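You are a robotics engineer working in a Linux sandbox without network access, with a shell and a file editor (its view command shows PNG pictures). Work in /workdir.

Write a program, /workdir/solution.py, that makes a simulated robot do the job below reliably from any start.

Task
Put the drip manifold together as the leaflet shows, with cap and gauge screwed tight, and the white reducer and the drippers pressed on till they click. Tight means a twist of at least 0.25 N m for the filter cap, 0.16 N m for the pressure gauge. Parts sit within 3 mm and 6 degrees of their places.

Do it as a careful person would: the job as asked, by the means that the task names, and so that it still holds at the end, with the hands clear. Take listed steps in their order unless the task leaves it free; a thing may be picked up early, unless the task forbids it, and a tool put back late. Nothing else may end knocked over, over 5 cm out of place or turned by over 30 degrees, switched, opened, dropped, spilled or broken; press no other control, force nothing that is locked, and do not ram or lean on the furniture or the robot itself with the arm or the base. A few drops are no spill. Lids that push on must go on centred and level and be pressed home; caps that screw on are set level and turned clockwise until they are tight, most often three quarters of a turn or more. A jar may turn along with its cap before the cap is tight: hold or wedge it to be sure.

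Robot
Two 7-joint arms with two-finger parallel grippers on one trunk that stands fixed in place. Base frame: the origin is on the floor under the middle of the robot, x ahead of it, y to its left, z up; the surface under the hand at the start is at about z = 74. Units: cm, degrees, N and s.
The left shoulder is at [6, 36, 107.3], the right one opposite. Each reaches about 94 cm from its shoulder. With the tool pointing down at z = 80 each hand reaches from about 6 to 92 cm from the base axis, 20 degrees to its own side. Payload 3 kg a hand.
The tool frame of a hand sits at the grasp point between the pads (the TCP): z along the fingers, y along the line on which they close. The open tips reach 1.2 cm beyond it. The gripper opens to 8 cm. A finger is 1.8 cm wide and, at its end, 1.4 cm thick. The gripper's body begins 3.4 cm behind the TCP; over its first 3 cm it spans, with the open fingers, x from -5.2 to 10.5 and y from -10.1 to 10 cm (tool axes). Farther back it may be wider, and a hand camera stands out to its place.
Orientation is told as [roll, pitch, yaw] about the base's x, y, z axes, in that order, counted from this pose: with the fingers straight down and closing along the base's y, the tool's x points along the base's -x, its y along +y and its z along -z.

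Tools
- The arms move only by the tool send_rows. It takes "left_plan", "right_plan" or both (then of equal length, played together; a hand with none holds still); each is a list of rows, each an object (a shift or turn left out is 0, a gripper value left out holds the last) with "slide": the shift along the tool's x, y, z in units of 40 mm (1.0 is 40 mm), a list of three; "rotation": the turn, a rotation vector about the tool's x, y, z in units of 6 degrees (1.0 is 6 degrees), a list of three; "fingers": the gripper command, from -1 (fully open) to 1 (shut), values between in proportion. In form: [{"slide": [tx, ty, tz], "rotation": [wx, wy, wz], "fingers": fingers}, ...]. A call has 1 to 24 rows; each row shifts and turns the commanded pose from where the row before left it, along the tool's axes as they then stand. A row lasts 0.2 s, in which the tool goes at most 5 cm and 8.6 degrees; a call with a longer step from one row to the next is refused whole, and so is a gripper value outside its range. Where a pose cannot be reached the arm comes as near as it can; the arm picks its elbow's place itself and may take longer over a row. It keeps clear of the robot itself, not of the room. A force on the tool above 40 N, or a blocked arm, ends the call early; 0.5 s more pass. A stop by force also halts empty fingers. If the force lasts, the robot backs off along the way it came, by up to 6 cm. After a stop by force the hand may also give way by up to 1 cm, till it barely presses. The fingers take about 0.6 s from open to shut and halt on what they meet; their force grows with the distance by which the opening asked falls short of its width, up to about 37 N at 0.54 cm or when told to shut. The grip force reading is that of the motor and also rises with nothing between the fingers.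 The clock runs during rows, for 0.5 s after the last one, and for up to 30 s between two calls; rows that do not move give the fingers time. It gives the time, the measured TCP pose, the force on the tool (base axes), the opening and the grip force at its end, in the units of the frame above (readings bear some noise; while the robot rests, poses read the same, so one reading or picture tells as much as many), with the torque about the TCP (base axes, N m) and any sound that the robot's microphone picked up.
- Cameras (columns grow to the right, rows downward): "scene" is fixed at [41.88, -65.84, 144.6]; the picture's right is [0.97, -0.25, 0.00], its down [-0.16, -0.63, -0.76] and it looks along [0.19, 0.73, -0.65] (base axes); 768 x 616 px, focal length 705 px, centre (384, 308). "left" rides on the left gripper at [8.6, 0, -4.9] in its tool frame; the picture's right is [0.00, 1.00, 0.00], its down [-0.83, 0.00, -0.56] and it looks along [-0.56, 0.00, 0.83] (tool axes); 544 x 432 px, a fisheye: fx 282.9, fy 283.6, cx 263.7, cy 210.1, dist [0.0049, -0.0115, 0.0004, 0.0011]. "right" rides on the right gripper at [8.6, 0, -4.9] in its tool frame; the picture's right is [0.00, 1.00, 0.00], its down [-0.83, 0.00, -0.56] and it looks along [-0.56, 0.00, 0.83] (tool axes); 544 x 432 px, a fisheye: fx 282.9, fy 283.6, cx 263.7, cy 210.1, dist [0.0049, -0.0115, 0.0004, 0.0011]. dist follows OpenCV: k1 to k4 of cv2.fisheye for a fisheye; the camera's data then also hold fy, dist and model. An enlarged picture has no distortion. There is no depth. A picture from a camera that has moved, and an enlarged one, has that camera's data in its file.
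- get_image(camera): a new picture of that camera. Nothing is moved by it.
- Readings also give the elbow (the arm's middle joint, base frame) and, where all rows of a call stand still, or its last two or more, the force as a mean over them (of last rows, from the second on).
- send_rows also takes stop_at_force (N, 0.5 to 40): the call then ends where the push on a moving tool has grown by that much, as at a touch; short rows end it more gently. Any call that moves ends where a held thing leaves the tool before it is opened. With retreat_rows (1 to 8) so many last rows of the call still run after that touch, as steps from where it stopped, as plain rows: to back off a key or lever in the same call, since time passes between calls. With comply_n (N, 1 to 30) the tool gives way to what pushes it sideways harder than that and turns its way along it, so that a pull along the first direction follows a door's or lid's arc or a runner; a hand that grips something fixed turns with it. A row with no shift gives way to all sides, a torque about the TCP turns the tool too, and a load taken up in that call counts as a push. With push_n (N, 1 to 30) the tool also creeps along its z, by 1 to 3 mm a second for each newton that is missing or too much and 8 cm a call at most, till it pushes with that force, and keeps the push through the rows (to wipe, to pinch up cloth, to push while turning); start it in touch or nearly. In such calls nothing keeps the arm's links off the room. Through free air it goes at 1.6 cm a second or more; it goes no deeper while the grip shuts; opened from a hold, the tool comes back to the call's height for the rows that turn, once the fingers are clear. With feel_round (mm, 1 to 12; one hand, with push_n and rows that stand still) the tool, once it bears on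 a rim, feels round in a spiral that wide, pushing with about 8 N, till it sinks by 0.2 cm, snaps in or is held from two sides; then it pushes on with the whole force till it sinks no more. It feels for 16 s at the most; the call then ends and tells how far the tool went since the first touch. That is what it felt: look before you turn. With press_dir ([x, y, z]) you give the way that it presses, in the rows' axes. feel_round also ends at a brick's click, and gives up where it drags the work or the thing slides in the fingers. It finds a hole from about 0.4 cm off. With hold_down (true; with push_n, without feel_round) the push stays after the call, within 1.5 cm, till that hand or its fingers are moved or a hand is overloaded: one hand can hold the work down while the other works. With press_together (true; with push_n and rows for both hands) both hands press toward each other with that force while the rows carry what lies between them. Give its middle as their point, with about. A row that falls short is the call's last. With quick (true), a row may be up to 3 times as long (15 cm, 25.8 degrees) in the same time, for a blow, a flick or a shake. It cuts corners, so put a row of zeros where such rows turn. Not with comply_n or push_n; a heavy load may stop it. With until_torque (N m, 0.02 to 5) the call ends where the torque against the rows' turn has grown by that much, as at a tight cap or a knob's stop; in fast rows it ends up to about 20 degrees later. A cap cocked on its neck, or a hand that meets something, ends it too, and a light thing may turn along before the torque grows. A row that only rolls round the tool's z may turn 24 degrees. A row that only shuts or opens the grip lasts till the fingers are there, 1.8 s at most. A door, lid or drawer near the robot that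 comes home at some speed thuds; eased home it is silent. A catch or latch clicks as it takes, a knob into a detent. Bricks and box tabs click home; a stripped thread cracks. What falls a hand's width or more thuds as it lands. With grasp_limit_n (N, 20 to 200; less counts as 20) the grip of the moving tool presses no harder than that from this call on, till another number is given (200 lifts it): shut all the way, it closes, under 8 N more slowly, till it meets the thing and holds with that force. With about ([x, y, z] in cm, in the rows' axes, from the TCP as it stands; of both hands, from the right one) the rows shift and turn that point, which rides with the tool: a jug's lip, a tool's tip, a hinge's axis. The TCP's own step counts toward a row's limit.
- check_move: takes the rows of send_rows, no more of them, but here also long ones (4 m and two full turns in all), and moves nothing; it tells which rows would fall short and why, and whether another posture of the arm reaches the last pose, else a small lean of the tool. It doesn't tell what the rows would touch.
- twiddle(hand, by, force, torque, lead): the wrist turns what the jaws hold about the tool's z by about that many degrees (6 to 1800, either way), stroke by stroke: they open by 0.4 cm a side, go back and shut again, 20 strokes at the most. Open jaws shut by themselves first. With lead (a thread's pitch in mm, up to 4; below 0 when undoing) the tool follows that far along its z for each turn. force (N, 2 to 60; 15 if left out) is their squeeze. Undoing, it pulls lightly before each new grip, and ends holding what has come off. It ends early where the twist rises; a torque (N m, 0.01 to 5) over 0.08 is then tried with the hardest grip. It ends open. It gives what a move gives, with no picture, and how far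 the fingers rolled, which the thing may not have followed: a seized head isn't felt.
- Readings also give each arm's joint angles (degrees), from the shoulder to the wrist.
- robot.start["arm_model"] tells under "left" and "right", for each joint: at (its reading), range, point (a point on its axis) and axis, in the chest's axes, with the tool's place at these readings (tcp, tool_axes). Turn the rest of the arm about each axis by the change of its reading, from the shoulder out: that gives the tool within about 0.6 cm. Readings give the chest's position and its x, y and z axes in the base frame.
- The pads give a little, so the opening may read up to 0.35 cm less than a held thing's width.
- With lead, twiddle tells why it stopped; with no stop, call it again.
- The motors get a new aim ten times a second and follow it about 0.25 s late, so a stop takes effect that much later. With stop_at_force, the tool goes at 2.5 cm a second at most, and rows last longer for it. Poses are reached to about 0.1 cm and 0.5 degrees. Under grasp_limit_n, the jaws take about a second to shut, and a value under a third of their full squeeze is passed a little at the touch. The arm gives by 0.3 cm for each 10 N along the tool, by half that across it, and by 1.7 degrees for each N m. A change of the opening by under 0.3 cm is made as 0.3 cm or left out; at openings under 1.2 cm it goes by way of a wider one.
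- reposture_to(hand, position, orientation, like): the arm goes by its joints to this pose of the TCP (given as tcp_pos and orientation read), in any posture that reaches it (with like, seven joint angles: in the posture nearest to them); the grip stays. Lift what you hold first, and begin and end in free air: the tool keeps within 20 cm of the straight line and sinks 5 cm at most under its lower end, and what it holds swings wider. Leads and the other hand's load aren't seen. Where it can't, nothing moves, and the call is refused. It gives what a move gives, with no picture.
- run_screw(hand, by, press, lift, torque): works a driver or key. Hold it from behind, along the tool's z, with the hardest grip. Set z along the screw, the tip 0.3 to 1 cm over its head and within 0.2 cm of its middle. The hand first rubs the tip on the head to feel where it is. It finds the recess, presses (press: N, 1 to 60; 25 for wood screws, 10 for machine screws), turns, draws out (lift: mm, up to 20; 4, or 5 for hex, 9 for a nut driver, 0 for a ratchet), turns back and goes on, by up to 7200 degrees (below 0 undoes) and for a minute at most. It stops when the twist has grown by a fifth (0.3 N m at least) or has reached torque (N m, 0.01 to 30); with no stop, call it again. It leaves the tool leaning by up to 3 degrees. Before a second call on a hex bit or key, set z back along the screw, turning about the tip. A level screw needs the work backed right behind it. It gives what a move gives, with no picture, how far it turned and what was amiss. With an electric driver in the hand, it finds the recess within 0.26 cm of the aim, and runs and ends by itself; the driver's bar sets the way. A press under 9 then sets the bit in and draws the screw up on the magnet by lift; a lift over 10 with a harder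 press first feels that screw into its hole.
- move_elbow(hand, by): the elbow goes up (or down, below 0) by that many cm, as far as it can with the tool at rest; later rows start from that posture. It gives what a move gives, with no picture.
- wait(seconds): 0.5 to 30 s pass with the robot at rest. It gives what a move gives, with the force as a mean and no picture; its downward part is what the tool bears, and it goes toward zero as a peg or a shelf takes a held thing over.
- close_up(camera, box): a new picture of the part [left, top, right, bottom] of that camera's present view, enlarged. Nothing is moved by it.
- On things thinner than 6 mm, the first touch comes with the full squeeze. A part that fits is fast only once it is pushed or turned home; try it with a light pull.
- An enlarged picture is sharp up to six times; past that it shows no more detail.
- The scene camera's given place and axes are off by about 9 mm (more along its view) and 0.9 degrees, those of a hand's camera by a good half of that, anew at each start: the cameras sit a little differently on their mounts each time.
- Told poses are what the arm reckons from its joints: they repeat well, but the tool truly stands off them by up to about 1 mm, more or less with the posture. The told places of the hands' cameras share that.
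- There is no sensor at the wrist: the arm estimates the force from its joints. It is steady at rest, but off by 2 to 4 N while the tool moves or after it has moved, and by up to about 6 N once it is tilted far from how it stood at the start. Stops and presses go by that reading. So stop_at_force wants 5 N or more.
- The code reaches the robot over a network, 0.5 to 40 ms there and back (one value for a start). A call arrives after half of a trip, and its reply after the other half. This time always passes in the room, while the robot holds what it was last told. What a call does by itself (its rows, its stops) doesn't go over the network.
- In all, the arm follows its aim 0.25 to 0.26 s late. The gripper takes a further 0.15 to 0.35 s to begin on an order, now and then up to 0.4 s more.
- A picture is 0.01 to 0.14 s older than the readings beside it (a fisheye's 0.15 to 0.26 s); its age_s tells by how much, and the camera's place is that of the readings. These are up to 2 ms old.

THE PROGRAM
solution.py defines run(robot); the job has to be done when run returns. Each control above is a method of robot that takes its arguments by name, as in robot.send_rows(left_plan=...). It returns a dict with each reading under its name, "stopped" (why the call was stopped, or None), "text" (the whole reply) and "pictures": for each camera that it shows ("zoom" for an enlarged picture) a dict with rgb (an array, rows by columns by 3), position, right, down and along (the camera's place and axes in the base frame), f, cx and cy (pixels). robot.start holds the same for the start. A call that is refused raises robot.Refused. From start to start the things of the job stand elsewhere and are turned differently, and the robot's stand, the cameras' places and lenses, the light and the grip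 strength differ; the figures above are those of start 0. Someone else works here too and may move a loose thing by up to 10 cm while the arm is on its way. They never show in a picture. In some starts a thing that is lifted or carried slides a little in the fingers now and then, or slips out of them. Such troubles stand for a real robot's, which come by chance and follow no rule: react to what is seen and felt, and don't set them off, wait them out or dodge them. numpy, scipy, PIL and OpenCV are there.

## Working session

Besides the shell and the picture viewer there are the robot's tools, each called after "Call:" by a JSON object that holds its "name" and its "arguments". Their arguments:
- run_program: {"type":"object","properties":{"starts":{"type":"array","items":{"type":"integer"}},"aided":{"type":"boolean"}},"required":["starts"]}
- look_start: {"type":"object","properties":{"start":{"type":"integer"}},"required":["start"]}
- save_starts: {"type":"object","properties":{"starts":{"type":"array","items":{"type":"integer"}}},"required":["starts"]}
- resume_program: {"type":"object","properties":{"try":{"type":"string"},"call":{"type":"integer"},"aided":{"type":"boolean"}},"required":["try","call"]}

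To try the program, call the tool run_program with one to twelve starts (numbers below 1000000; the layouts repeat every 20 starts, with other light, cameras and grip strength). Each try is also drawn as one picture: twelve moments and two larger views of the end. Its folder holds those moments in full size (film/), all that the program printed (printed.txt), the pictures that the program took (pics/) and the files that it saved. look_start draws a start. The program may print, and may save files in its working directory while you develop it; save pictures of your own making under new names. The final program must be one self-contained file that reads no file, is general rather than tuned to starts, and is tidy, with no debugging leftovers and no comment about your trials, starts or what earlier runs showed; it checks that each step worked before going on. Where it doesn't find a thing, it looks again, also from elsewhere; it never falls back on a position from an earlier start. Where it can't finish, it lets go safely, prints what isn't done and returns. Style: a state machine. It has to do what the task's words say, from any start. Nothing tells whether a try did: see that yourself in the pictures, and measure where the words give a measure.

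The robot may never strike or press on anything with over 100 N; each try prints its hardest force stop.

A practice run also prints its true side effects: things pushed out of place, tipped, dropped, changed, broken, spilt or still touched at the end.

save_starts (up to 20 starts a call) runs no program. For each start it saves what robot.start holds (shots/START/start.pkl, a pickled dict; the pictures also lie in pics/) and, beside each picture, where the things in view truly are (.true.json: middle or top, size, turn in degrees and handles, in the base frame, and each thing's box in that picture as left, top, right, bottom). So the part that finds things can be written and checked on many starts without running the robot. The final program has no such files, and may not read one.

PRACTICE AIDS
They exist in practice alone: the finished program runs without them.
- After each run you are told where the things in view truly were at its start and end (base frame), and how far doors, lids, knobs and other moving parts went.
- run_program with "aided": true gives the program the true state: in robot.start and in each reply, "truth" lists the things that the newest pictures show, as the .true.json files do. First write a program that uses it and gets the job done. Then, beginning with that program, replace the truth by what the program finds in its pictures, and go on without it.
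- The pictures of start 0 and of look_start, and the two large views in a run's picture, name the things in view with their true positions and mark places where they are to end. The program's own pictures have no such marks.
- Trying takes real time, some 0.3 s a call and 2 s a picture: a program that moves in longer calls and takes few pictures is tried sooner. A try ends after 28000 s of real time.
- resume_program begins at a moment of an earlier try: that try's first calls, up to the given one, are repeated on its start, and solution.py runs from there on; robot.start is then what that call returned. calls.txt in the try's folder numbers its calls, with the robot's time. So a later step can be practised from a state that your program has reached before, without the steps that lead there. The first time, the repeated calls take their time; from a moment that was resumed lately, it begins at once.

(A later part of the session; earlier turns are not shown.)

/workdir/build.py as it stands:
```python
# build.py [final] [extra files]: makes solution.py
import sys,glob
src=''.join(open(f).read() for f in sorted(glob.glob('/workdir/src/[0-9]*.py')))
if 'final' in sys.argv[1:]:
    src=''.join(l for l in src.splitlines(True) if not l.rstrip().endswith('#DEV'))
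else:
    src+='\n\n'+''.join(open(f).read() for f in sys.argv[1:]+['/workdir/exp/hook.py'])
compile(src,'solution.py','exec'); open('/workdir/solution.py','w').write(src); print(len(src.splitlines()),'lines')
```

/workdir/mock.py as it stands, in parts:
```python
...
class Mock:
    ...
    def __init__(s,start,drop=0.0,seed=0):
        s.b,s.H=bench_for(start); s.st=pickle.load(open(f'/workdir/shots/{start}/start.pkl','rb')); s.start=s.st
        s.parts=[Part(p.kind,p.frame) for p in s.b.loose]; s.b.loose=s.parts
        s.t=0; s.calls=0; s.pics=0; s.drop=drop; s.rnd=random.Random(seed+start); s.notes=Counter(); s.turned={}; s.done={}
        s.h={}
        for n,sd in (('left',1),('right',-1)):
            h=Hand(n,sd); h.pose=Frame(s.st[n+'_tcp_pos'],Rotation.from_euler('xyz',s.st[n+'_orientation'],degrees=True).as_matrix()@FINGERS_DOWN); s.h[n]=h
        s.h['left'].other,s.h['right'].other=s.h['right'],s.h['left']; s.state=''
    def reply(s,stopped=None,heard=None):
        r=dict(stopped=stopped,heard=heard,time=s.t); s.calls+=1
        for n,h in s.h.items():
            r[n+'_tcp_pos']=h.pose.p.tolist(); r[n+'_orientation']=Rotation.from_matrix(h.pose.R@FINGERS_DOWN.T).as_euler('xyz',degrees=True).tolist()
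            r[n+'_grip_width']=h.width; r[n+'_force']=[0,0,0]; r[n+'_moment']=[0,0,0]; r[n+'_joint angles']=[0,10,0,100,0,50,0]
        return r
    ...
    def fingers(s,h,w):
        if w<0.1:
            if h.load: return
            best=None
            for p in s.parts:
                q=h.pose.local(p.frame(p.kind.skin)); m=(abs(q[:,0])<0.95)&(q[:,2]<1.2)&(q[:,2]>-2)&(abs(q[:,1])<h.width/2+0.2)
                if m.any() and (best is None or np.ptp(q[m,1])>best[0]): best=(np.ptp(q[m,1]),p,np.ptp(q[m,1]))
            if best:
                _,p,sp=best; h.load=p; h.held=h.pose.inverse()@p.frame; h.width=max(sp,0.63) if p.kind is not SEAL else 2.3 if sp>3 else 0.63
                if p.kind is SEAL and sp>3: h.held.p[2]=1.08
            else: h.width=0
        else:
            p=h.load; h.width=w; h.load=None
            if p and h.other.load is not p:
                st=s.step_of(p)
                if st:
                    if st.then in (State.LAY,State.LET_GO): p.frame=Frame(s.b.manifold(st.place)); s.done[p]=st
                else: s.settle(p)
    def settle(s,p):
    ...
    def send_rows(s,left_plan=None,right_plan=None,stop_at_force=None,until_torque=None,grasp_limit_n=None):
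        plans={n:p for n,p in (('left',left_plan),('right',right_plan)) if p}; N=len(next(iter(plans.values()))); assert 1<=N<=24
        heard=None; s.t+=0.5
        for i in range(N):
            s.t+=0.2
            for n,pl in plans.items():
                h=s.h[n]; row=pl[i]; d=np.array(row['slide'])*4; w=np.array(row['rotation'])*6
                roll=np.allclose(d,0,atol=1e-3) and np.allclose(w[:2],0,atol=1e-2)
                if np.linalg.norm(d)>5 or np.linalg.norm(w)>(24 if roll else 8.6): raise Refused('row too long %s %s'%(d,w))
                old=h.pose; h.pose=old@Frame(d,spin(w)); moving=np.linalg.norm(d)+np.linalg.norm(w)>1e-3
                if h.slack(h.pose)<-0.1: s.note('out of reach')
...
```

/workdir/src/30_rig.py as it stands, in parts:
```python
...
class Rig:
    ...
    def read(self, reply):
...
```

```bash
cd /workdir && cat src/40_manifold.py src/50_things.py
```

```text
# ---------------------------------------------------------------- the manifold and the cameras' mounts

SOCKET_TOP = 5.9
SOCKETS = np.array([(x, y, SOCKET_TOP) for x in (2.2, -2.2) for y in (4.2, 0.0, -4.2)])
STUD_Y, HOUSING_Y, NIPPLE_Y = 9.6, 15.8, 21.8
SOCKET_RIM = Shape([Piece(ring_points(1.0, 0), "light")])
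PADS = Shape([Piece(np.vstack([corners((-0.92, 4 * side, -0.495), (0.92, 4.875 * side, 0.865)),
                               corners((-0.585, 4 * side, -0.495), (0.585, 4.875 * side, FINGERTIP))]), "dark")
              for side in (1, -1)])


def level_grid(middle, half, pitch, z):
    xs, ys = (m + np.arange(-round(h / pitch), round(h / pitch) + 1) * pitch for m, h in zip(middle, half))
    return np.stack(np.meshgrid(xs, ys, [z], indexing="ij"), -1)[:, :, 0]


def match_sockets(view, middle, half, yaws, pitch):
    """Where the six light rings show best: (likeness, frame)."""
    grid = level_grid(middle, np.add(half, 6.5), pitch, TABLE + SOCKET_TOP)
    picture = np.clip(view.sample("light", view.project(grid)), -0.5, 3)
    picture[~view.shows(grid.reshape(-1, 3), 0).reshape(picture.shape)] = 1
    patch, best = level_grid((0, 0), (6.5, 6.5), pitch, SOCKET_TOP), (0.0, None)
    for yaw in yaws:
        gap = np.linalg.norm(patch[:, :, None] - SOCKETS @ turn(EZ, yaw).T, axis=-1).min(-1)
        inside = (abs(patch @ turn(EZ, yaw))[..., :2] < (3.5, 5.5)).all(-1)
        pattern = cv2.GaussianBlur(((gap > 0.5) & (gap < 1.0)).astype(np.float32), (0, 0), 0.15 / pitch)
        likeness = cv2.matchTemplate(picture, pattern, cv2.TM_CCOEFF_NORMED, mask=inside.astype(np.float32))
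        likeness[~(abs(likeness) < 1)] = 0
        spot = np.array(np.unravel_index(likeness.argmax(), likeness.shape)) + len(patch) // 2
        if likeness.max() > best[0]:
            best = (float(likeness.max()), flat_frame(*grid[tuple(spot)][:2], TABLE, yaw))
    return best


def yaw_of(frame):
    return heading(frame.R[:, 0])


def socket_marks(view, manifold):
    """The pixels of the sockets' middles in a close view, as (view, socket, pixel)."""
    _, frame = match_sockets(view, manifold.p[:2], (2.5, 2.5), yaw_of(manifold) + np.arange(-3, 4, 1.5), 0.07)
    marks = []
    for socket in SOCKETS if frame else ():
        found = fit(SOCKET_RIM, lambda x, v: v.camera.local(SOCKET_RIM.points * x[2] + frame(socket) + (*x[:2], 0)),
                    (0, 0, 1), (0.3, 0.3, 0.1), [view], (0.3, 0.2, 0.1, 0.06))
        if found.support > 0.75 and found.count > 20 and abs(found.x[2] - 1) < 0.09:
            marks.append((view, socket, view.project(frame(socket) + (*found.x[:2], 0))))
    return marks


def pad_marks(views, mount):
    """The pixels of the open pads' middles in wide views, as (view, place on the tool, pixel)."""
    def seat(x):
        return mount.inverse() @ Frame(x[:3], turn(CAMERA.axis, x[3]))

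    views = [view.screened([]) for view in views]
    found = fit(PADS, lambda x, v: seat(x)(PADS.points), np.zeros(4), (0.3, 0.3, 0.3, 1), views,
                (0.4, 0.3, 0.2, 0.15, 0.1, 0.06))
    if found.support < 0.6:
        return []
    return [(views[0], spot, views[0].pixels(seat(found.x)(spot))) for spot in ((0, 4.4, 0.3), (0, -4.4, 0.3))]


def solve_mount(sockets, pads, manifold):
    """The camera's true seat on the hand and the manifold's frame, with the misfit in cm."""
    views = list({id(view): view for view, _, _ in sockets}.values())
    first = np.r_[np.zeros(6), manifold.p[:2], TABLE, yaw_of(manifold), np.zeros(3 * len(views))]
    spread = np.r_[0.6, 0.6, 0.6, 0.6, 0.6, 0.6, 5, 5, 0.06, 10, np.full(3 * len(views), 0.05)]

    def misses(x):
        mount, frame = CAMERA @ Frame(x[:3], spin(x[3:6])), flat_frame(*x[6:10])
        cameras = [(view.tool @ mount).moved(shift) for view, shift in zip(views, x[10:].reshape(-1, 3))]
        gaps = [(view.pixels(cameras[views.index(view)].local(frame(spot))) - pixel) / view.f * 25
                for view, spot, pixel in sockets]
        gaps += [(view.pixels(mount.local(spot)) - pixel) / view.f * 10 for view, spot, pixel in pads]
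        return np.r_[np.ravel(gaps) / 0.01, (x - first) / spread]

    result = least_squares(misses, first)
    x = result.x
    return CAMERA @ Frame(x[:3], spin(x[3:6])), flat_frame(*x[6:10]), 0.01 * np.std(result.fun[:-len(first)])


def colour_gain(view):
    """Gains that give the table its usual colour."""
    grid = level_grid((55, view.camera.p[1]), (18, 25), 1.0, TABLE).reshape(-1, 3)
    u, v = view.project(grid[view.shows(grid)]).astype(int).T
    return np.clip(TABLE_COLOUR / np.median(view.rgb[v, u], axis=0), 0.6, 1.6)


# ---------------------------------------------------------------- the things on the table, and finding them

WORK_AREA = ((64.0, 0.0), (40.0, 64.0))
SURE = 0.67
LEDGES = (0.85, 2.0, 4.3, 5.9)
Rest = namedtuple("Rest", "height rise colour top radius off ways", defaults=[1.5, 2])
Grips = namedtuple("Grips", "hold handle waist")


class Kind:
    """A round part: its sections as (colour, profile), where it is gripped, and the ways in which it can rest.

    The grips are places on the axis: hold, to fit it; handle, to pass it on; waist, to move it while it lies.
    A rest tells the height of the middle and how far the axis rises (degrees), and of the patch by which the
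    part is spotted the colour, the height, the radius, how far off the middle it may be, and how many ways round
    it leaves open. The part may have come to one of its tumbles by a fall, or to one of its props, against an edge.
    """

    def __init__(self, name, sections, grips, rests, tumbles=(), props=(), bore=0.0):
        self.name, self.grips, self.bore = name, grips, bore
        self.rests, self.tumbles, self.props = list(rests), list(tumbles), list(props)
        pieces = [Piece(lathe(profile), colour) for colour, profile in sections]
        self.shape = Shape(pieces)
        self.shaded = Shape([Piece(points, "any" if colour in (None, "white") else colour) for points, colour in pieces])
        self.drums = [(max(r for r, _ in profile), profile[0][1], profile[-1][1]) for _, profile in sections]
        self.cores = {}
        for (colour, _), (radius, low, high) in zip(sections, self.drums):
            for z in (0.8 * low + 0.2 * high, 0.2 * low + 0.8 * high):
                self.cores.setdefault(colour, []).extend(ring_points(0.55 * radius + 0.45 * bore, z, count=6))
        self.skin = np.vstack([ring_points(radius, z, count=24) for radius, low, high in self.drums
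                               for z in np.linspace(low, high, math.ceil((high - low) / 0.45) + 1)])
        self.ends = self.drums[0][1], self.drums[-1][2]

    def shape_at(self, frame):
        return self.shape

    def solids(self, frame):
        return [Cylinder(frame, *drum) for drum in self.drums]

    def box(self, frame, margin):
        return frame(corners(self.skin.min(0) - margin, self.skin.max(0) + margin))


class Gauge(Kind):
    """Its chrome body mirrors the table: it is told by its dial while it stands, else by its stub and by any edge."""

    def shape_at(self, frame):
        return Shape(self.shape.pieces[-1:]) if frame.axis[2] > 0.9 else self.shaded


def dripper_kind(colour):
    profiles = [[(0.31, -1.93), (0.39, -1.78), (0.39, -0.65)], [(1.0, -0.65), (1.0, 0.66), (0.87, 0.78)],
                [(0.25, 0.78), (0.25, 1.44)], [(0.33, 1.44), (0.215, 1.95)]]
    return Kind(colour + " dripper", [(colour, profile) for profile in profiles], Grips(0.68, -1.72, 0.05),
                [Rest(1.0, 0, colour, 1.1, 0.9)], props=[Rest(1.1, rise, colour, 1.2, 0.9) for rise in (22, -22)])


RED, GREEN, YELLOW = map(dripper_kind, ("red", "green", "yellow"))
FILTER = Kind("filter", [("blue", [(1.29, -3.0), (1.35, -2.94), (1.35, -2.28)]), (None, [(1.28, -2.28), (1.28, 2.25)]),
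                         ("blue", [(1.35, 2.25), (1.35, 2.85), (1.2, 3.0)])], Grips(2.7, -1.0, 0.0),
              [Rest(3.01, 90, "blue", 5.8, 1.1)], [Rest(1.35, 0, "blue", 1.7, 0.6, 3.0)],
              [Rest(1.9, 13, "blue", 2.0, 0.6, 3.0)])
SEAL = Kind("seal", [("red", [(2.475, -0.22), (2.475, 0.22)])], Grips(0.8, None, None),
            [Rest(2.22, 90, "red", 2.3, 2.45), Rest(0.22, 90, "red", 0.3, 2.45)],
            props=[Rest(0.75, 76, "red", 0.8, 2.4), Rest(1.3, 63, "red", 1.3, 2.3)], bore=1.92)
CAP = Kind("cap", [("blue", [(2.5, -1.94), (2.5, 1.44), (2.12, 1.94)])], Grips(0.7, -1.75, 0.0),
           [Rest(1.94, 90, "blue", 3.0, 2.0)], [Rest(1.94, -90, "blue", 3.0, 2.0), Rest(2.5, 0, "blue", 3.0, 1.7)])
GAUGE = Gauge("gauge", [("yellow", [(0.95, -1.6), (1.0, -1.55), (1.0, -0.04)]),
                        (None, [(2.05, -0.04), (2.1, 0.01), (2.1, 1.4), (2.02, 1.58)]),
                        ("white", [(2.0, 1.46), (1.92, 1.56)])], Grips(1.0, -1.35, 0.7),
              [Rest(1.6, 90, "white", 3.15, 1.6)],
              [Rest(1.56, -90, "yellow", 2.9, 0.8), Rest(2.1, 0, "yellow", 2.6, 0.7, 1.5, 9),
               Rest(1.69, 36, "yellow", 1.0, 0.5, 2.1, 9)])
REDUCER = Kind("reducer", [("white", [(1.6, -3.5), (1.6, -1.15)]), ("white", [(1.4, -1.15), (1.4, 1.11), (1.0, 1.51)]),
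                           ("yellow", [(0.76, 1.51), (0.76, 3.54)])], Grips(0.6, -2.4, -0.1),
               [Rest(1.45, -2.5, "white", 1.7, 1.3)], [Rest(3.5, 90, "white", 3.0, 1.2)],
               [Rest(1.8, rise, "white", 2.0, 1.3) for rise in (12, -15)])


def manifold_solids(frame):
    drums = [(x, y, 1.0, SOCKET_TOP) for x, y, _ in SOCKETS]
    drums += [(0, STUD_Y, 1.2, 5.4), (0, STUD_Y, 0.5, 6.3), (0, HOUSING_Y, 2.45, 6.45), (0, HOUSING_Y, 1.8, 8.1),
              (0, NIPPLE_Y, 1.6, 5.0), (0, NIPPLE_Y, 0.75, 6.9)]
    return [Box(frame, (-5, -7.2, 0), (5, 24.8, 1.0)), Box(frame, (-3.8, -6.1, 0), (3.8, 6.1, 4.3)),
            Box(frame, (-1.4, 6, 0), (1.4, NIPPLE_Y, 4.0)),
            *(Cylinder(frame.slid((x, y, 0)), radius, 0, top) for x, y, radius, top in drums)]


class Slab:
    """A box of one colour that stands on the table, told by the face that shows: rack, stand or leaflet."""

    def __init__(self, name, colour, face, half, depth, area):
        self.name, self.colour, self.face, self.area = name, colour, face, area
        self.low, self.high = (-half[0], -half[1], -depth), (*half, 0)
        self.shape = Shape([Piece(face(corners(self.low, self.high)), colour)])
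        self.inner, self.outer = (face(self.border(np.add(half, grow))) for grow in (-1.0, 1.2))

    @staticmethod
    def border(half):
        along = np.linspace(-0.85, 0.85, 6)
        return np.array([spot for t in along for side in (1, -1) for spot in ((t, side, 0), (side, t, 0))]) * (*half, 0)

    def solid(self, frame):
        return Box(frame @ self.face, self.low, self.high)

    def find(self, views, manifold):
        """Its frame, looked for in its area round the manifold, or None."""
        places = manifold(level_grid(*self.area, 1.0, 0).reshape(-1, 3))
        best, guess = 0.1, None
        for yaw in yaw_of(manifold) + np.arange(-16, 17, 4):
            points = places[:, None] + np.vstack([self.inner, self.outer]) @ turn(EZ, yaw).T
            total, weight = 0, 1e-3
            for view in views:
                uv = view.project(points)
                seen = ((uv > 0) & (uv < view.size)).all(-1)
                total, weight = total + seen * np.clip(view.sample(self.colour, uv) - 0.4, 0, 1), weight + seen
            inner, outer = np.split(total / weight, 2, axis=1)
            score = (inner - outer).mean(1)
            if score.max() > best:
                best, guess = score.max(), flat_frame(*places[score.argmax()], yaw)
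        return guess and self.refit(guess, views, (2.0, 1.4, 1.0, 0.6, 0.4, 0.3))

    def refit(self, guess, views, reaches):
        def frame(x):
            return guess @ flat_frame(x[0], x[1], 0, x[2])

        return frame(fit(self.shape, lambda x, view: view.camera.local(frame(x)(self.shape.points)), np.zeros(3),
                         np.array([1, 1, 3]) * reaches[0], views, reaches).x)


RACK = Slab("rack", "warm", Frame((0, 0, 2.0)), (4.5, 7.8), 2.0, ((-4, -24), (12, 12)))
STAND = Slab("seal's stand", "warm", Frame((0, 0, 0.7)), (3.0, 6.2), 0.7, ((-12, 32), (12, 14)))
LEAFLET = Slab("leaflet", "white", Frame((7.5, 0, 13.2), turn(EY, -60)), (15.0, 21.0), 0.3, ((16, 8), (11, 22)))


def layer(views, grid, colour):
    """What most views show of a colour on a level grid: from -1 to 1, and -1 where none sees."""
    stack = []
    for view in views:
        coarse = grid[2::4, 2::4]
        seen = view.shows(coarse.reshape(-1, 3)).reshape(coarse.shape[:2]).astype(np.uint8)
        if seen.any():
            values = np.clip(2 * view.sample(colour, view.project(grid)) - 1.8, -1, 1)
            stack.append(np.where(cv2.resize(seen, grid.shape[1::-1], interpolation=cv2.INTER_NEAREST), values, 9))
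    stack = np.sort(stack + [np.full(grid.shape[:2], 9.0)], axis=0)
    count = (stack < 9).sum(0)[None]
    middle = sum(np.take_along_axis(stack, k, 0)[0] for k in (np.maximum(count - 1, 0) // 2, count // 2)) / 2
    return np.where(count[0] > 0, middle, -1).astype(np.float32)


def spots_of(kind, rest, views, area):
    """Places where a patch of the part's colour shows at the height of this rest, the clearest first."""
    pitch = 0.3
    grid = level_grid(*area, pitch, TABLE + rest.top)
    radii = np.linalg.norm(level_grid((0, 0), (rest.radius + 2.4,) * 2, pitch, 0), axis=-1)
    colour = layer(views, grid, rest.colour)
    inside, around = (cv2.filter2D(colour, -1, (mask / mask.sum()).astype(np.float32), borderType=cv2.BORDER_REPLICATE)
                      for mask in ((radii <= rest.radius) & (radii >= kind.bore), radii > rest.radius + 1.8))
    score = cv2.GaussianBlur(inside - np.maximum(around + 0.5, 0), (0, 0), 0.6)
    peaks = (score >= cv2.dilate(score, np.ones((9, 9)))) & (score > -0.3)
    spots = []
    for spot in grid[peaks][np.argsort(-score[peaks])][:300]:
        if all(np.linalg.norm(spot - other) > 1.2 for other in spots):
            spots.append(spot)
    return spots


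def nearest_views(views, point, count):
    showing = [view for view in views if view.shows(point + corners((-1, -1, 0), (1, 1, 1))).sum() >= 3]
    return sorted(showing, key=lambda view: np.linalg.norm(view.camera.p - point) / view.f[0])[:count]


def locate(shape, guess, views, shifts, turns, reaches):
    """Fit a shape, beginning at a guessed frame: (support, frame).

    shifts (three vectors) and turns (two, in degrees) tell which ways and how far the guess may be off.
    """
    def frame(x):
        return Frame(guess.p + x[:3] @ shifts, spin(x[3:] @ turns) @ guess.R)

    found = fit(shape, lambda x, view: view.camera.local(frame(x)(shape.points)), np.zeros(5), np.ones(5),
                views, reaches)
    return found.support, frame(found.x)


def locate_resting(kind, guess, views, slip, reaches, give=1.0):
    """Fit a part that rests on something; give scales how far its height and its rise may change."""
    level = unit(np.cross(EZ, guess.axis) + 1e-6 * EX)
    sideways, rising, height = (25 * slip, 4 * give, 0.12 * give) if abs(guess.axis[2]) < 0.99 else (0.1, 0.1, 0.03)
    turns = np.array([sideways * np.cross(guess.axis, level), rising * level])
    return locate(kind.shape_at(guess), guess, views, np.diag([slip, slip, height]), turns, reaches)


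def colour_met(kind, frames, views, paint):
    """For each frame, given as places and axes: how well the views show the part's colour there."""
    places, axes = frames
    points = np.stack([places[:, None] + np.array(kind.cores[paint]) @ R.T for R in axes])
    points = points.reshape(-1, len(kind.cores[paint]), 3)
    score = sum(np.clip(view.sample(paint, view.project(points)), 0, 1.3).mean(1) for view in views)
    return score.reshape(len(axes), len(places)) / len(views)


def resting_guesses(kind, rest, spot, views):
    """The frames near a spot in which the part's colour is best met, in each of the ways round that it leaves open."""
    places = level_grid(spot[:2], (rest.off,) * 2, 0.3, TABLE + rest.height).reshape(-1, 3)
    axes = [turn(EZ, yaw) @ turn(EY, 90 - rest.rise) for yaw in (range(0, 360, 10) if abs(rest.rise) < 90 else [0])]
    score = colour_met(kind, (places, axes), views, rest.colour)
    first = score.max(1).argmax()
    return [Frame(places[score[i] >= score[i].max() - 0.02].mean(0), axes[i])
            for i in {(first + way * len(axes) // rest.ways) % len(axes) for way in range(rest.ways)}]


def find_parts(kind, fallen, views, fixed, area):
    """What looks like a part of this kind, resting in the area; a fallen one may rest anyhow, and on anything."""
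    rests = [(0.0, rest) for rest in kind.rests]
    if fallen:
        rests += [(0.0, rest) for rest in kind.tumbles + kind.props]
        rests += itertools.product(LEDGES, kind.rests[-1:] + kind.tumbles)
    parts = []
    for ledge, rest in rests:
        rest = rest._replace(height=rest.height + ledge, top=rest.top + ledge)
        spots = [spot for spot in spots_of(kind, rest, views, area) if room(spot, fixed) > 0.25
                 and (not ledge or room((*spot[:2], TABLE + ledge), fixed) < 0.1 + kind.bore)]
        for spot in spots[:4 if ledge else 10]:
            near = nearest_views(views, spot, 4)
            for guess in resting_guesses(kind, rest, spot, near) if near else ():
                support, frame = locate_resting(kind, guess, near, 0.6, (0.6, 0.4, 0.3, 0.2, 0.15))
                if support > SURE and room(frame(kind.skin), fixed) > -0.5:
                    parts.append(Part(kind, frame, support - 0.04 * (rest not in kind.rests)))
    return parts


def find_in_hand(kind, held, view):
    """Where a held part is, in the tool's frame: it may have slid along the pads and turned between them."""
    tool, expected = view.tool, view.tool @ held
    guesses = [expected]
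    paint = "yellow" if kind is REDUCER else kind.rests[0].colour
    if paint != "white":
        places = expected.p + level_grid((0, 0), (1.2, 1.2), 0.15, 0).reshape(-1, 3) @ tool.R.T[[0, 2, 1]]
        axes = [turn(tool.R[:, 1], degrees) @ expected.R for degrees in range(-30, 31, 6)]
        score = colour_met(kind, (places, axes), [view], paint)
        for i in {2, 5, 8, score.max(1).argmax()}:
            guesses.append(Frame(places[score[i] >= score[i].max() - 0.02].mean(0), axes[i]))
    else:
        guesses += [expected.moved(tool.R @ (x, 0, z)) for x in (-0.5, 0, 0.5) for z in (-0.5, 0, 0.5) if x or z]
    shifts = tool.R.T * np.array([[0.4], [0.04], [0.4]])
    turns = np.array([8 * tool.R[:, 1], unit(np.cross(tool.R[:, 1], expected.axis) + 1e-6 * EX)])
    fits = [locate(kind.shaded, guess, [view], shifts, turns, (0.4, 0.3, 0.2, 0.1, 0.06, 0.04)) for guess in guesses]
    log('  in hand fits', [round(s, 2) for s, f in fits])  #DEV
    support, frame = max([(fits[0][0] + 0.03, fits[0][1])] + fits[1:], key=lambda f: f[0])
    return support, tool.inverse() @ frame


def find_on_seat(kind, home, views):
    """Where a part is that should be at home, and may have stuck on the way down: (support, frame)."""
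    guesses = [home, home.moved(0.6 * EZ)]
    if kind is SEAL:
        guesses += [home.moved(rise * EZ) for rise in (1.7, 3.6)]
        for yaw, (rise, tilt, shift) in itertools.product(range(0, 360, 45), ((0.9, 22, 0.3), (2.5, 35, 0.4))):
            high = turn(EZ, yaw) @ EX
            guesses.append(Frame(home.p + rise * EZ - shift * high, turn(np.cross(high, EZ), tilt)))
    slip, lean = (0.15, 6) if kind is SEAL else (0.05, 2)
    fits = [locate(kind.shaded, guess, views, np.diag([slip, slip, 0.3]), lean * np.array([EX, EY]),
                   (0.4, 0.3, 0.2, 0.1, 0.06, 0.04)) for guess in guesses]
    return max([(fits[0][0] + 0.03, fits[0][1])] + fits[1:], key=lambda found: found[0])


class Part:
    """A part at a frame; support tells how well the last pictures bore it out, and is 0 if they didn't show it."""

    def __init__(self, kind, frame, support=0.0):
        self.kind, self.frame, self.support = kind, frame, support

    def solids(self):
        return self.kind.solids(self.frame)

    def overlaps(self, other):
        gap = np.linalg.norm(self.frame.p - other.frame.p)
        return gap < 1.8 or gap < 5 and min(room(self.frame.p, other.solids()), room(other.frame.p, self.solids())) < 0.5


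class Bench:
    """What is known to be on the table."""

    def __init__(self, needed):
        self.needed = Counter(needed)
        self.manifold, self.slabs = None, {}
        self.loose, self.fitted = [], []
        self.fallen, self.astray = set(), False

    def fixed(self):
        solids = manifold_solids(self.manifold) + [slab.solid(frame) for slab, frame in self.slabs.items()]
        if LEAFLET in self.slabs:
            solids.append(Box(self.slabs[LEAFLET] @ LEAFLET.face, (-15, -21, -18), (15, 21, 0)))
        return solids + [solid for part in self.fitted for solid in part.solids()]

    def solids(self, but=None):
        solids = self.fixed() + [solid for part in self.loose if part is not but for solid in part.solids()]
        if STAND in self.slabs:
            post, peg = (self.slabs[STAND].slid((0, y, 0)) for y in (3.2, -4.4))
            solids += [Cylinder(post, 2.2, 0, 2.0), Cylinder(post, 1.85, 0, 2.38), Cylinder(peg, 0.4, 0, 1.7)]
        return solids

    def of_kind(self, kind):
        return [part for part in self.loose if part.kind is kind]

    def find_slabs(self, views):
        views = [view.screened(view.screens + manifold_solids(self.manifold)) for view in views]
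        found = {slab: slab.find(views, self.manifold) for slab in (RACK, STAND, LEAFLET)}
        self.slabs.update({slab: frame for slab, frame in found.items() if frame})

    def refit_rack(self, view):
        if RACK in self.slabs and np.linalg.norm(self.slabs[RACK].p - view.camera.p) < 35:
            view = view.screened(view.screens + manifold_solids(self.manifold))
            self.slabs[RACK] = RACK.refit(self.slabs[RACK], [view], (0.3, 0.25, 0.2, 0.15))

    def find_loose(self, views, area=WORK_AREA):
        """Take the parts that the views show in the area; others stay where they were, unless found elsewhere."""
        fixed = self.fixed()
        views = [view.screened(view.screens + fixed) for view in views]
        missing = self.needed - Counter(part.kind for part in self.fitted)
        claims = [(part.support, part) for kind in missing
                  for part in find_parts(kind, kind in self.fallen, views, fixed, area)]
        for part in self.loose:
            missed = (abs(part.frame.p[:2] - area[0]) < area[1]).all() and nearest_views(views, part.frame.p, 1)
            claims.append((0.0 if missed else 0.8, Part(part.kind, part.frame)))
        self.loose = []
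        for _, part in sorted(claims, key=lambda claim: -claim[0]):
            if len(self.of_kind(part.kind)) < missing[part.kind] and not any(map(part.overlaps, self.loose)):
                self.loose.append(part)
                if part.support: log('  found', part.kind.name, '%.2f' % part.support, part.frame.p, part.frame.axis)  #DEV
```

```bash
cd /workdir && cat src/10_geom.py src/20_view.py
```

```text
"""Puts the drip manifold together as its leaflet shows.

Each part is found by fitting its outline to the hand cameras' pictures. A part that stands is carried
straight to its place; one that lies is picked up crosswise and passed to the other hand, which takes it
along its axis. Job, at the end of the file, is the state machine. Units: cm, degrees, N.
"""
import copy
import enum
import functools
import itertools
import math
from collections import Counter, namedtuple

import cv2
import numpy as np
from scipy.optimize import differential_evolution, least_squares
from scipy.spatial.transform import Rotation

# ---------------------------------------------------------------- frames and solids

EX, EY, EZ = np.eye(3)
FINGERS_DOWN = np.diag([-1.0, 1.0, -1.0])


def unit(v):
    return np.asarray(v, float) / np.linalg.norm(v)


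def spin(vector):
    """The rotation for a rotation vector in degrees."""
    return cv2.Rodrigues(np.radians(np.asarray(vector, float)))[0]


def turn(axis, degrees):
    return spin(unit(axis) * degrees)


def heading(v):
    return math.degrees(math.atan2(v[1], v[0]))


def wrap(degrees):
    return (degrees + 180) % 360 - 180


def angle_between(a, b):
    return math.degrees(math.atan2(np.linalg.norm(np.cross(a, b)), np.dot(a, b)))


def swing(a, b):
    """The shortest rotation that takes direction a to direction b."""
    axis = np.cross(a, b)
    if np.linalg.norm(axis) < 1e-9:
        return np.eye(3) if np.dot(a, b) > 0 else turn(np.cross(a, [0.3, 0.5, 0.8]), 180)
    return turn(axis, angle_between(a, b))


def aim(yaw=0.0, tilt=0.0, lean=0.0):
    """Tool axes, counted from fingers down; a positive tilt raises the hand's camera."""
    return turn(EZ, yaw) @ FINGERS_DOWN @ turn(EY, tilt) @ turn(EX, lean)


class Frame:
    """A place p and axes R (as columns)."""

    def __init__(self, p=(0, 0, 0), R=None):
        self.p = np.array(p, float)
        self.R = np.eye(3) if R is None else np.array(R, float)

    def __call__(self, points):
        return np.asarray(points, float) @ self.R.T + self.p

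    def __matmul__(self, other):
        return Frame(self(other.p), self.R @ other.R)

    def local(self, points):
        return (np.asarray(points, float) - self.p) @ self.R

    def inverse(self):
        return Frame(-self.p @ self.R, self.R.T)

    def moved(self, shift):
        return Frame(self.p + shift, self.R)

    def slid(self, shift):
        return Frame(self(shift), self.R)

    @property
    def axis(self):
        return self.R[:, 2]


def tool_yaw(pose):
    """The yaw of a tool, with its lean taken out."""
    return heading(-(swing(pose.axis, -EZ) @ pose.R)[:, 0])


def flat_frame(x, y, z, yaw):
    return Frame((x, y, z), turn(EZ, yaw))


def ring_points(radius, z, at=(0, 0), count=48):
    a = np.arange(count) * 2 * math.pi / count
    return np.c_[at[0] + radius * np.cos(a), at[1] + radius * np.sin(a), np.full(count, float(z))]


def lathe(profile, at=(0, 0)):
    """Points of a convex round solid, from (radius, z) pairs."""
    return np.vstack([ring_points(r, z, at) for r, z in profile])


def corners(low, high):
    return np.array([[x, y, z] for x in (low[0], high[0]) for y in (low[1], high[1])
                     for z in (low[2], high[2])], float)


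class Box:
    def __init__(self, frame, low, high):
        low, high = np.array(low, float), np.array(high, float)
        self.frame, self.half = frame.slid((low + high) / 2), abs(high - low) / 2
        extent = abs(self.frame.R) @ self.half
        self.low, self.high = (self.frame.p - extent).tolist(), (self.frame.p + extent).tolist()

    def distance(self, points):
        d = abs(self.frame.local(points)) - self.half
        return np.linalg.norm(np.maximum(d, 0), axis=-1) + np.minimum(d.max(-1), 0)

    def hides(self, eye, points):
        """Which of the points lie behind the box as seen from the eye."""
        start = self.frame.local(eye)
        way = self.frame.local(points) - start
        way[abs(way) < 1e-9] = 1e-9
        a, b = (-self.half - start) / way, (self.half - start) / way
        enter, leave = np.minimum(a, b).max(-1), np.maximum(a, b).min(-1)
        return (enter < leave) & (enter > 0) & (enter < 1)


class Cylinder(Box):
    def __init__(self, frame, radius, bottom, top):
        super().__init__(frame, (-radius, -radius, bottom), (radius, radius, top))

    def distance(self, points):
        q = self.frame.local(points)
        r, z = np.hypot(q[..., 0], q[..., 1]) - self.half[0], abs(q[..., 2]) - self.half[2]
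        return np.hypot(np.maximum(r, 0), np.maximum(z, 0)) + np.minimum(np.maximum(r, z), 0)


def room(points, solids, ample=3.0):
    """How far the points stay from the solids, if that is less than ample."""
    points = np.atleast_2d(points)
    low, high = points.min(0).tolist(), points.max(0).tolist()
    bounds = [max(max(a - d, c - b) for a, b, c, d in zip(low, high, solid.low, solid.high)) for solid in solids]
    for i in np.argsort(bounds):
        if bounds[i] > max(ample, 0):
            break
        near = points[points[:, 2] < solids[i].high[2] + max(ample, 0)]
        ample = min(ample, float(solids[i].distance(near).min(initial=ample)))
    return ample


def in_sight(eye, points, solids):
    """Which of the points no solid hides from the eye."""
    seen = np.ones(len(points), bool)
    for solid in solids:
        seen &= ~solid.hides(eye, points)
    return seen


# ---------------------------------------------------------------- pictures and model fitting

class View:
    """A picture, its camera, and the solids that may hide things in it."""

    def __init__(self, picture, hand=None, screens=()):
        if hand:
            self.hand, self.tool, self.camera = hand, hand.pose, hand.pose @ hand.mount
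        else:
            self.hand, self.tool = None, None
            self.camera = Frame(picture["position"], np.c_[picture["right"], picture["down"], picture["along"]])
        self.rgb = picture["rgb"] * np.array(hand.gain if hand else (1, 1, 1), np.float32)
        self.f = np.array([picture["f"], picture.get("fy", picture["f"])])
        self.middle = np.array([picture["cx"], picture["cy"]]) - 0.5
        self.lens = picture["dist"] if picture.get("model") == "fisheye" else None
        self.size = np.array(picture["rgb"].shape[1::-1])
        self.screens = list(screens)
        self.maps = {}

    def screened(self, screens):
        """The same picture with other screens, and with the camera's seat as it is known by now."""
        twin = copy.copy(self)
        twin.screens = list(screens)
        if self.hand:
            twin.camera = self.tool @ self.hand.mount
        return twin

    def bend(self, a):
        k, s = self.lens, a * a
        return a * (1 + s * (k[0] + s * (k[1] + s * (k[2] + s * k[3]))))

    def pixels(self, q):
        """Pixels of points given in the camera's axes."""
        if self.lens is None:
            return q[..., :2] / np.maximum(q[..., 2:], 1e-3) * self.f + self.middle
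        r = np.linalg.norm(q[..., :2], axis=-1, keepdims=True) + 1e-12
        return q[..., :2] / r * self.bend(np.arctan2(r, q[..., 2:])) * self.f + self.middle

    def project(self, points):
        return self.pixels(self.camera.local(points))

    def rays(self, pixels):
        q = (np.asarray(pixels, float) - self.middle) / self.f
        if self.lens is None:
            return np.concatenate([q, np.ones_like(q[..., :1])], -1) @ self.camera.R.T
        r = np.linalg.norm(q, axis=-1, keepdims=True) + 1e-12
        a = r
        for _ in range(3):
            a = a + r - self.bend(a)
        return np.concatenate([q / r * np.sin(a), np.cos(a)], -1) @ self.camera.R.T

    def on_level(self, pixels, z):
        rays = self.rays(pixels)
        return self.camera.p + rays * (z - self.camera.p[2]) / np.minimum(rays[..., 2:], -1e-3)

    def shows(self, points, margin=3):
        points = np.atleast_2d(points)
        q = self.camera.local(points)
        uv = self.pixels(q)
        seen = (uv > margin).all(-1) & (uv < self.size - 1 - margin).all(-1)
        seen &= q[..., 2] > 0.55 * np.linalg.norm(q, axis=-1)
        return seen & in_sight(self.camera.p, points, self.screens)

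    def map(self, colour):
        """How much each pixel has of a colour; over 1 where it clearly has it."""
        if colour not in self.maps:
            r, g, b = cv2.split(cv2.GaussianBlur(self.rgb, (0, 0), 0.7))
            self.maps[colour] = COLOURS[colour](r, g, b, (r + g + b) / 3 + 25).astype(np.float32)
        return self.maps[colour]

    def sample(self, colour, pixels):
        uv = np.asarray(pixels, np.float32).reshape(-1, pixels.shape[-2], 2)
        values = cv2.remap(self.map(colour), uv, None, cv2.INTER_LINEAR, borderMode=cv2.BORDER_REPLICATE)
        return values.reshape(pixels.shape[:-1] + values.shape[2:])


COLOURS = {
    "red": lambda r, g, b, s: (r - 1.5 * g + 0.5 * b) / s / 0.42,
    "green": lambda r, g, b, s: (g - np.maximum(r, b)) / s / 0.24,
    "yellow": lambda r, g, b, s: (np.minimum(r, 1.25 * g) - b - np.maximum(r - 1.6 * g, 0)) / s / 0.62,
    "blue": lambda r, g, b, s: (b - 0.5 * r - 0.5 * g) / s / 0.27,
    "white": lambda r, g, b, s: (np.minimum(r, b) - 100) / 55,
    "light": lambda r, g, b, s: (s - 75) / 40,
    "dark": lambda r, g, b, s: (110 - s) / 22,
    "warm": lambda r, g, b, s: (r - 0.5 * g - 0.5 * b) / s / 0.1,
    "any": lambda r, g, b, s: 1.5 * np.log(cv2.merge([r, g, b]) + 25),
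}

Piece = namedtuple("Piece", "points colour")
Fit = namedtuple("Fit", "x support count error")


class Shape:
    """Convex pieces; their joint outline is what a picture shows. A piece of no colour only hides."""

    def __init__(self, pieces):
        self.pieces = pieces
        self.points = np.vstack([piece.points for piece in pieces])
        self.starts = np.cumsum([0] + [len(piece.points) for piece in pieces])

    def hulls(self, uv):
        return [a + cv2.convexHull(uv[a:b].astype(np.float32), returnPoints=False)[:, 0]
                for a, b in zip(self.starts, self.starts[1:])]

    def outline(self, uv, spacing):
        """For each piece: its colour, samples of its free outline as blends of two points, their normals."""
        hulls = self.hulls(uv)
        sides = [uv[np.roll(h, -1)] - uv[h] for h in hulls]
        lengths = [np.linalg.norm(s, axis=1) + 1e-9 for s in sides]
        normals = [np.c_[s[:, 1], -s[:, 0]] / n[:, None] for s, n in zip(sides, lengths)]
        for i, (piece, hull) in enumerate(zip(self.pieces, hulls)):
            if piece.colour is None or len(hull) < 3:
                continue
            run = np.r_[0, np.cumsum(lengths[i])]
            at = np.linspace(0, run[-1], int(np.clip(run[-1] / spacing, 12, 90)), endpoint=False)
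            side = np.searchsorted(run, at, side="right") - 1
            a, b, t = hull[side], np.roll(hull, -1)[side], ((at - run[side]) / lengths[i][side])[:, None]
            spot = uv[a] * (1 - t) + uv[b] * t + 1.5 * normals[i][side]
            free = np.ones(len(at), bool)
            for j, other in enumerate(hulls):
                if j != i and len(other) > 2:
                    free &= (spot @ normals[j].T - (uv[other] * normals[j]).sum(1)).max(1) > 0.5
            yield piece.colour, a[free], b[free], t[free], normals[i][side][free]


def find_edges(view, colour, spots, normals, reach):
    """Along each normal: how far off the colour ends, and how sharply."""
    steps = np.arange(-reach - 2, reach + 2.1, 0.5)
    lines = spots[:, None] + steps[None, :, None] * normals[:, None]
    across = normals[:, None, ::-1] * [1, -1]
    values = sum(view.sample(colour, lines + k * across) for k in (-1.0, 0.0, 1.0)) / 3
    drop, steps = values[:, :-6] - values[:, 6:], steps[3:-3]
    if colour == "any":
        drop = np.minimum(np.linalg.norm(drop, axis=-1), 0.5 + 0.2 * np.linalg.norm(drop, axis=-1))
    best = np.clip(np.argmax(drop * (1 - 0.5 * (steps / steps[-1]) ** 2), axis=1), 1, len(steps) - 2)
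    before, peak, after = (drop[np.arange(len(best)), best + k] for k in (-1, 0, 1))
    bias = np.clip((after - before) / np.maximum(4 * peak - 2 * before - 2 * after, 1e-6), -1, 1)
    return steps[best] + 0.5 * bias, peak


def fit(shape, place, x, spread, views, reaches):
    """Move the shape's outline onto the edges in the views.

    place(x, view) gives the shape's points in the camera's axes; spread tells how far each of x may be
    off; reaches tells, round by round, how far (cm) edges are looked for.
    """
    x = first = np.array(x, float)
    spread = np.array(spread, float)
    support, count, error = 0.0, 0, 9.0
    for reach in reaches:
        marks, count = [], 0
        for view in views:
            q = place(x, view)
            scale = view.f[0] / np.linalg.norm(q.mean(0))
            uv, found = view.pixels(q), []
            for colour, a, b, t, normals in shape.outline(uv, max(3.0, 0.1 * scale)):
                spots = q[a] * (1 - t) + q[b] * t
                seen = view.shows(view.camera(spots)) if len(a) else np.zeros(0, bool)
                if seen.any():
                    a, b, t, normals, spots = a[seen], b[seen], t[seen], normals[seen], view.pixels(spots[seen])
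                    off, sharp = find_edges(view, colour, spots, normals, max(2.5, round(reach * scale)))
                    weight = np.clip((sharp - 0.1) / 0.25, 0, 1)
                    found.append((a, b, t, normals, (spots * normals).sum(1) + off, weight))
                    count += len(a)
            if found:
                marks.append((view, scale, *map(np.concatenate, zip(*found))))
        if count < 8:
            return Fit(x, 0.0, count, 9.0)

        def misses(x):
            out = []
            for view, _, a, b, t, normals, edge, _ in marks:
                q = place(x, view)
                out.append((view.pixels(q[a] * (1 - t) + q[b] * t) * normals).sum(1) - edge)
            return np.concatenate(out)

        weights = np.concatenate([m[-1] for m in marks])
        scales = np.concatenate([np.full(len(m[-1]), m[1]) for m in marks])
        slack = np.maximum(0.7, reach * scales / 6)
        here = misses(x)
        slope = np.stack([(misses(x + d) - here) / 1e-3 for d in 1e-3 * np.eye(len(x))], 1)
        step = np.zeros(len(x))
        for soft in (3, 2, 1, 1, 1, 1):
            w = weights / (1 + ((here + slope @ step) / (soft * slack)) ** 2) / slack ** 2 / 4
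            normal = slope.T @ (slope * w[:, None]) + np.diag(spread ** -2.0)
            step = -np.linalg.solve(normal, slope.T @ (w * here) + (x - first) / spread ** 2)
        x = x + step
        left = abs(here + slope @ step)
        good = (weights > 0.3) & (left < np.maximum(2.2 * slack, 0.045 * scales))
        support, error = good.mean(), float(np.sqrt(np.mean(left[good] ** 2))) if good.any() else 9.0
    return Fit(x, support, count, error)
```

```bash
cd /workdir && python3 - <<'E'
s=open('mock.py').read()
s=s.replace("r[n+'_moment']=[0,0,0]","r[n+'_moment']=[0,0,s.mz]")
s=s.replace("s.t=0; s.calls=0;","s.t=0; s.mz=0; s.calls=0;")
s=s.replace("heard=None; s.t+=0.5","heard=None; s.t+=0.5; s.mz=0")
s=s.replace("""                                    s.done[p]=st
""","""                                    s.done[p]=st; s.mz=0.45
""")
open('mock.py','w').write(s)
E
export OMP_NUM_THREADS=1
(timeout 550 python3 mock.py 0 2 4 6 8 10 > m_a.txt 2>&1 &) ; timeout 550 python3 mock.py 1 3 5 7 15 > m_b.txt 2>&1; cat m_a.txt m_b.txt
```

```text
0 done 11 robot 883 calls 404 pics 100 cpu 60 fil:Bl1 sea:Sl0 sea:Bl0 cap:Bl2/t0n29 <the cap resists with 0.45 N m> gau:Bl4/t0n10 <the gauge resists with 0.45 N m> red:Sl1 red:Hr0 red:Hr2 red:Hl2 gre:Sr5 gre:Hl4 gre:Sr6 gre:Hr2 yel:Hr7 yel:Sr5 yel:Hr2 <The manifold is put together.> {'CHECK:hand hits': 1}
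2 done 11 robot 894 calls 408 pics 103 cpu 35 fil:Bl1 sea:Sl0 sea:Bl0 cap:Bl2/t0n29 <the cap resists with 0.45 N m> gau:Bl4/t0n11 <the gauge resists with 0.45 N m> red:Hr0 red:Hl8/t-8n1 red:Sr6 red:Hl3 gre:Sl2 gre:Hl2 gre:Sr6 gre:Hl2 yel:Sr0 yel:Hl2 yel:Sr0 yel:Hl2 <The manifold is put together.> {'CHECK:hand hits': 1}
4 done 11 robot 841 calls 385 pics 97 cpu 25 fil:Bl4/t-8n1 sea:Sl0 sea:Bl0 cap:Bl2/t0n29 <the cap resists with 0.45 N m> gau:Bl4/t0n11 <the gauge resists with 0.45 N m> red:Sl1 red:Hr0 red:Hr4 red:Sl4 red:Hl2 gre:Hl2 gre:Hr9/t-8n1 yel:Hr6/t-8n1 yel:Sr2 yel:Hl2 <The manifold is put together.> {'CHECK:hand hits': 1}
6 done 11 robot 779 calls 360 pics 91 cpu 11 fil:Bl1 sea:Sl0 sea:Bl0 cap:Bl2/t0n29 <the cap resists with 0.45 N m> gau:Bl4/t0n11 <the gauge resists with 0.45 N m> red:Hr5/t-8n1 red:Hr4 red:Hl2 gre:Hl2 gre:Sl2 gre:Hl2 yel:Hr6/t-8n1 yel:Hl6/t-8n1 <The manifold is put together.> {'CHECK:hand hits': 1}
8 done 11 robot 910 calls 411 pics 103 cpu 38 fil:Bl1 sea:Sl0 sea:Bl0 cap:Bl2/t0n29 <the cap resists with 0.45 N m> gau:Br4/t0n11 <the gauge resists with 0.45 N m> red:Hl0 red:Sr0 red:Hl2 red:Sr2 red:Hl2 gre:Hl2 gre:Sr4 gre:Hl2 yel:Sr2 yel:Hl2 yel:Sr4 yel:Hl2 <The manifold is put together.> {'CHECK:hand hits': 1}
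10 done 11 robot 867 calls 399 pics 100 cpu 51 gre:Sl5 fil:Bl1 sea:Sl0 sea:Bl0 cap:Bl2/t0n29 <the cap resists with 0.45 N m> gau:Bl4/t0n11 <the gauge resists with 0.45 N m> red:Sl1 red:Hr0 red:Hr2 red:Sl0 red:Hr2 gre:Hl2 gre:Hr2 yel:Hr3 yel:Sr5 yel:Hr2 <The manifold is put together.> {'CHECK:hand hits': 1}
1 done 11 robot 880 calls 401 pics 102 cpu 40 red:Sl4 fil:Bl1 sea:Sl0 sea:Bl0 cap:Bl2/t0n29 <the cap resists with 0.45 N m> gau:Bl4/t0n11 <the gauge resists with 0.45 N m> red:Hr6/t-8n1 red:Hr2 red:Hl2 gre:Sr2 gre:Hl2 gre:Sr5 gre:Hl2 yel:Hr7/t-8n1 yel:Sr0 yel:Hl2 <The manifold is put together.> {'CHECK:hand hits': 1, 'SET_DOWN:hand hits': 1}
3 done 11 robot 913 calls 418 pics 103 cpu 30 fil:Bl1 sea:Sl0 sea:Bl0 cap:Bl2/t0n29 <the cap resists with 0.45 N m> gau:Bl6/t0n10 <the gauge resists with 0.45 N m> red:Hl8/t-8n1 red:Hl5 red:Sr5 red:Hl3 gre:Sr0 gre:Hl2 gre:Sr4 gre:Hl3 yel:Sr0 yel:Hl2 yel:Sr6 yel:Hl2 <The manifold is put together.> {'CHECK:hand hits': 1}
5 done 11 robot 999 calls 462 pics 100 cpu 98 gre:Sr17 fil:Bl3 sea:Sl0 sea:Bl1 cap:Bl3/t0n28 <the cap resists with 0.45 N m> gau:Br10/t-16n6 <the gauge resists with 0.45 N m> red:Sl6 red:Hr0 red:Hl7/t-8n1 red:Hl2 gre:Hl4 gre:Hl3 yel:Sr0 yel:Hl5/t-8n1 yel:Sr5 yel:Hl2 <The manifold is put together.> {'SET_DOWN:hand hits': 1, 'CHECK:hand hits': 1}
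7 done 11 robot 921 calls 411 pics 100 cpu 68 red:Sr5 fil:Bl1 sea:Sl0 sea:Bl0 cap:Bl7/t-16n28 <the cap resists with 0.45 N m> gau:Bl4/t0n11 <the gauge resists with 0.45 N m> red:Hl1 red:Hl2 red:Hl2 gre:Hr9/t-16n1 gre:Sr3 gre:Hl2 yel:Sr2 yel:Hl2 yel:Sr7 yel:Hl2 <The manifold is put together.> {'CHECK:hand hits': 1}
15 done 11 robot 1004 calls 451 pics 108 cpu 93 fil:Bl5/t-8n1 sea:Sl0 sea:Bl2 cap:Bl6/t-8n14 <the cap resists with 0.45 N m> gau:Br6/t0n11 <the gauge resists with 0.45 N m> red:Sl1 red:Hr1 red:Hl5/t-8n1 red:Sr5 red:Hl2 gre:Sr0 gre:Hl3 gre:Sr16 <trouble in SET_DOWN: there is no room to set the green dripper down> gre:Hl3 yel:Sr0 yel:Hl3 yel:Sr5 yel:Hl2 <The manifold is put together.> {'CHECK:hand hits': 1, 'SET_DOWN:hand hits': 1}
```

```bash
cd /workdir && python3 build.py && cat exp/hook.py lg.sh
```

```text
2049 lines
import pickle, time, sys, traceback
np.set_printoptions(precision=2, suppress=True, linewidth=250)
SHOTS, LAST, LOG, CALLS, T0 = [], {}, [], [0], time.time()
_view = Rig.view
def _saving(self, hand, picture, screens=()):
    v = _view(self, hand, picture, screens)
    f = sys._getframe(1); names = []
    while f and len(names) < 5: names.append(f.f_code.co_name); f = f.f_back
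    ok, png = cv2.imencode('.png', picture['rgb'])
    loads = {h.name: (h.load.kind.name, h.held.p.copy(), h.held.R.copy()) for h in self.hands if h.load}
    SHOTS.append(dict({k: x for k, x in picture.items() if k != 'rgb'}, png=png, cam=hand.name if hand else 'scene', who=names, mount=(hand.mount.p, hand.mount.R) if hand else None,
                      gain=hand.gain if hand else np.ones(3), poses={h.name: (h.pose.p, h.pose.R, h.width) for h in self.hands}, loads=loads,
                      manifold=(hand.manifold.p, hand.manifold.R) if hand and hand.manifold else None,
                      screens=[(s.frame.p, s.frame.R, s.half) for s in v.screens], time=LAST.get('time')))
    LOG.append('   [pic %d %s %s]' % (len(SHOTS) - 1, SHOTS[-1]['cam'], '<'.join(names[:3])))
    return v
Rig.view = _saving
_read = Rig.read
def _reading(self, reply):
    LAST.clear(); LAST.update(reply)
    if reply.get('heard'): LOG.append('   HEARD %s at %.1f' % (reply['heard'], reply['time']))
    return _read(self, reply)
Rig.read = _reading
def _text(a):
    if isinstance(a, Hand):
        R = a.pose.R
        return '%s %s y%.0f t%.0f F%s M%s w%.2f' % (a.name[0].upper(), a.pose.p, heading(-(swing(a.pose.axis, -EZ) @ R)[:, 0]), math.degrees(math.asin(R[2, 0])), a.force.round(1), a.moment, a.width) + (' J%s' % a.joints.round().astype(int) if VERBOSE_JOINTS else '')
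    if isinstance(a, Grasp):
        R = a.pose.R
        return '%s %s %s c%.1f %s y%.0f t%.0f l%.0f w%.2f span%.2f %s' % (a.part.kind.name, a.then.name, a.hand.name, a.cost, a.pose.p, heading(-(swing(a.pose.axis, -EZ) @ R)[:, 0]), math.degrees(math.asin(R[2, 0])), math.degrees(math.asin(R[2, 1])), a.width, a.span,
            'seat %s t%.0f c%.1f n%d' % (a.seat.hand.name, a.seat.tilt, a.seat.cost, len(a.seat.yaws)) if a.seat else '')
    return str(a)
VERBOSE_JOINTS = True
def log(*a): LOG.append('%6.1f ' % LAST.get('time', 0) + ' '.join(map(_text, a)))
_print = print
def print(*a):
    log('PRINT', *a); _print('%.0f' % LAST.get('time', 0), *[str(x)[:110] for x in a])
def dump():
    pickle.dump(SHOTS, open('shots.pkl', 'wb')); open('log.txt', 'w').write('\n'.join(LOG) + '\n')
_run = run
def run(robot):
    try: _run(robot)
    except Exception: LOG.append(traceback.format_exc()); raise
    finally: _print('robot %.0f s, real %.0f s, cpu %.0f s, %d pics' % (LAST.get('time', 0), time.time() - T0, time.process_time(), len(SHOTS))); dump()
#!/bin/bash
# lg.sh run [width]: compact log
sed 's/ J\[[^]]*\]//' /workdir/runs/$1/log.txt | grep -v '\[pic' | cut -c1-${2:-175}
```

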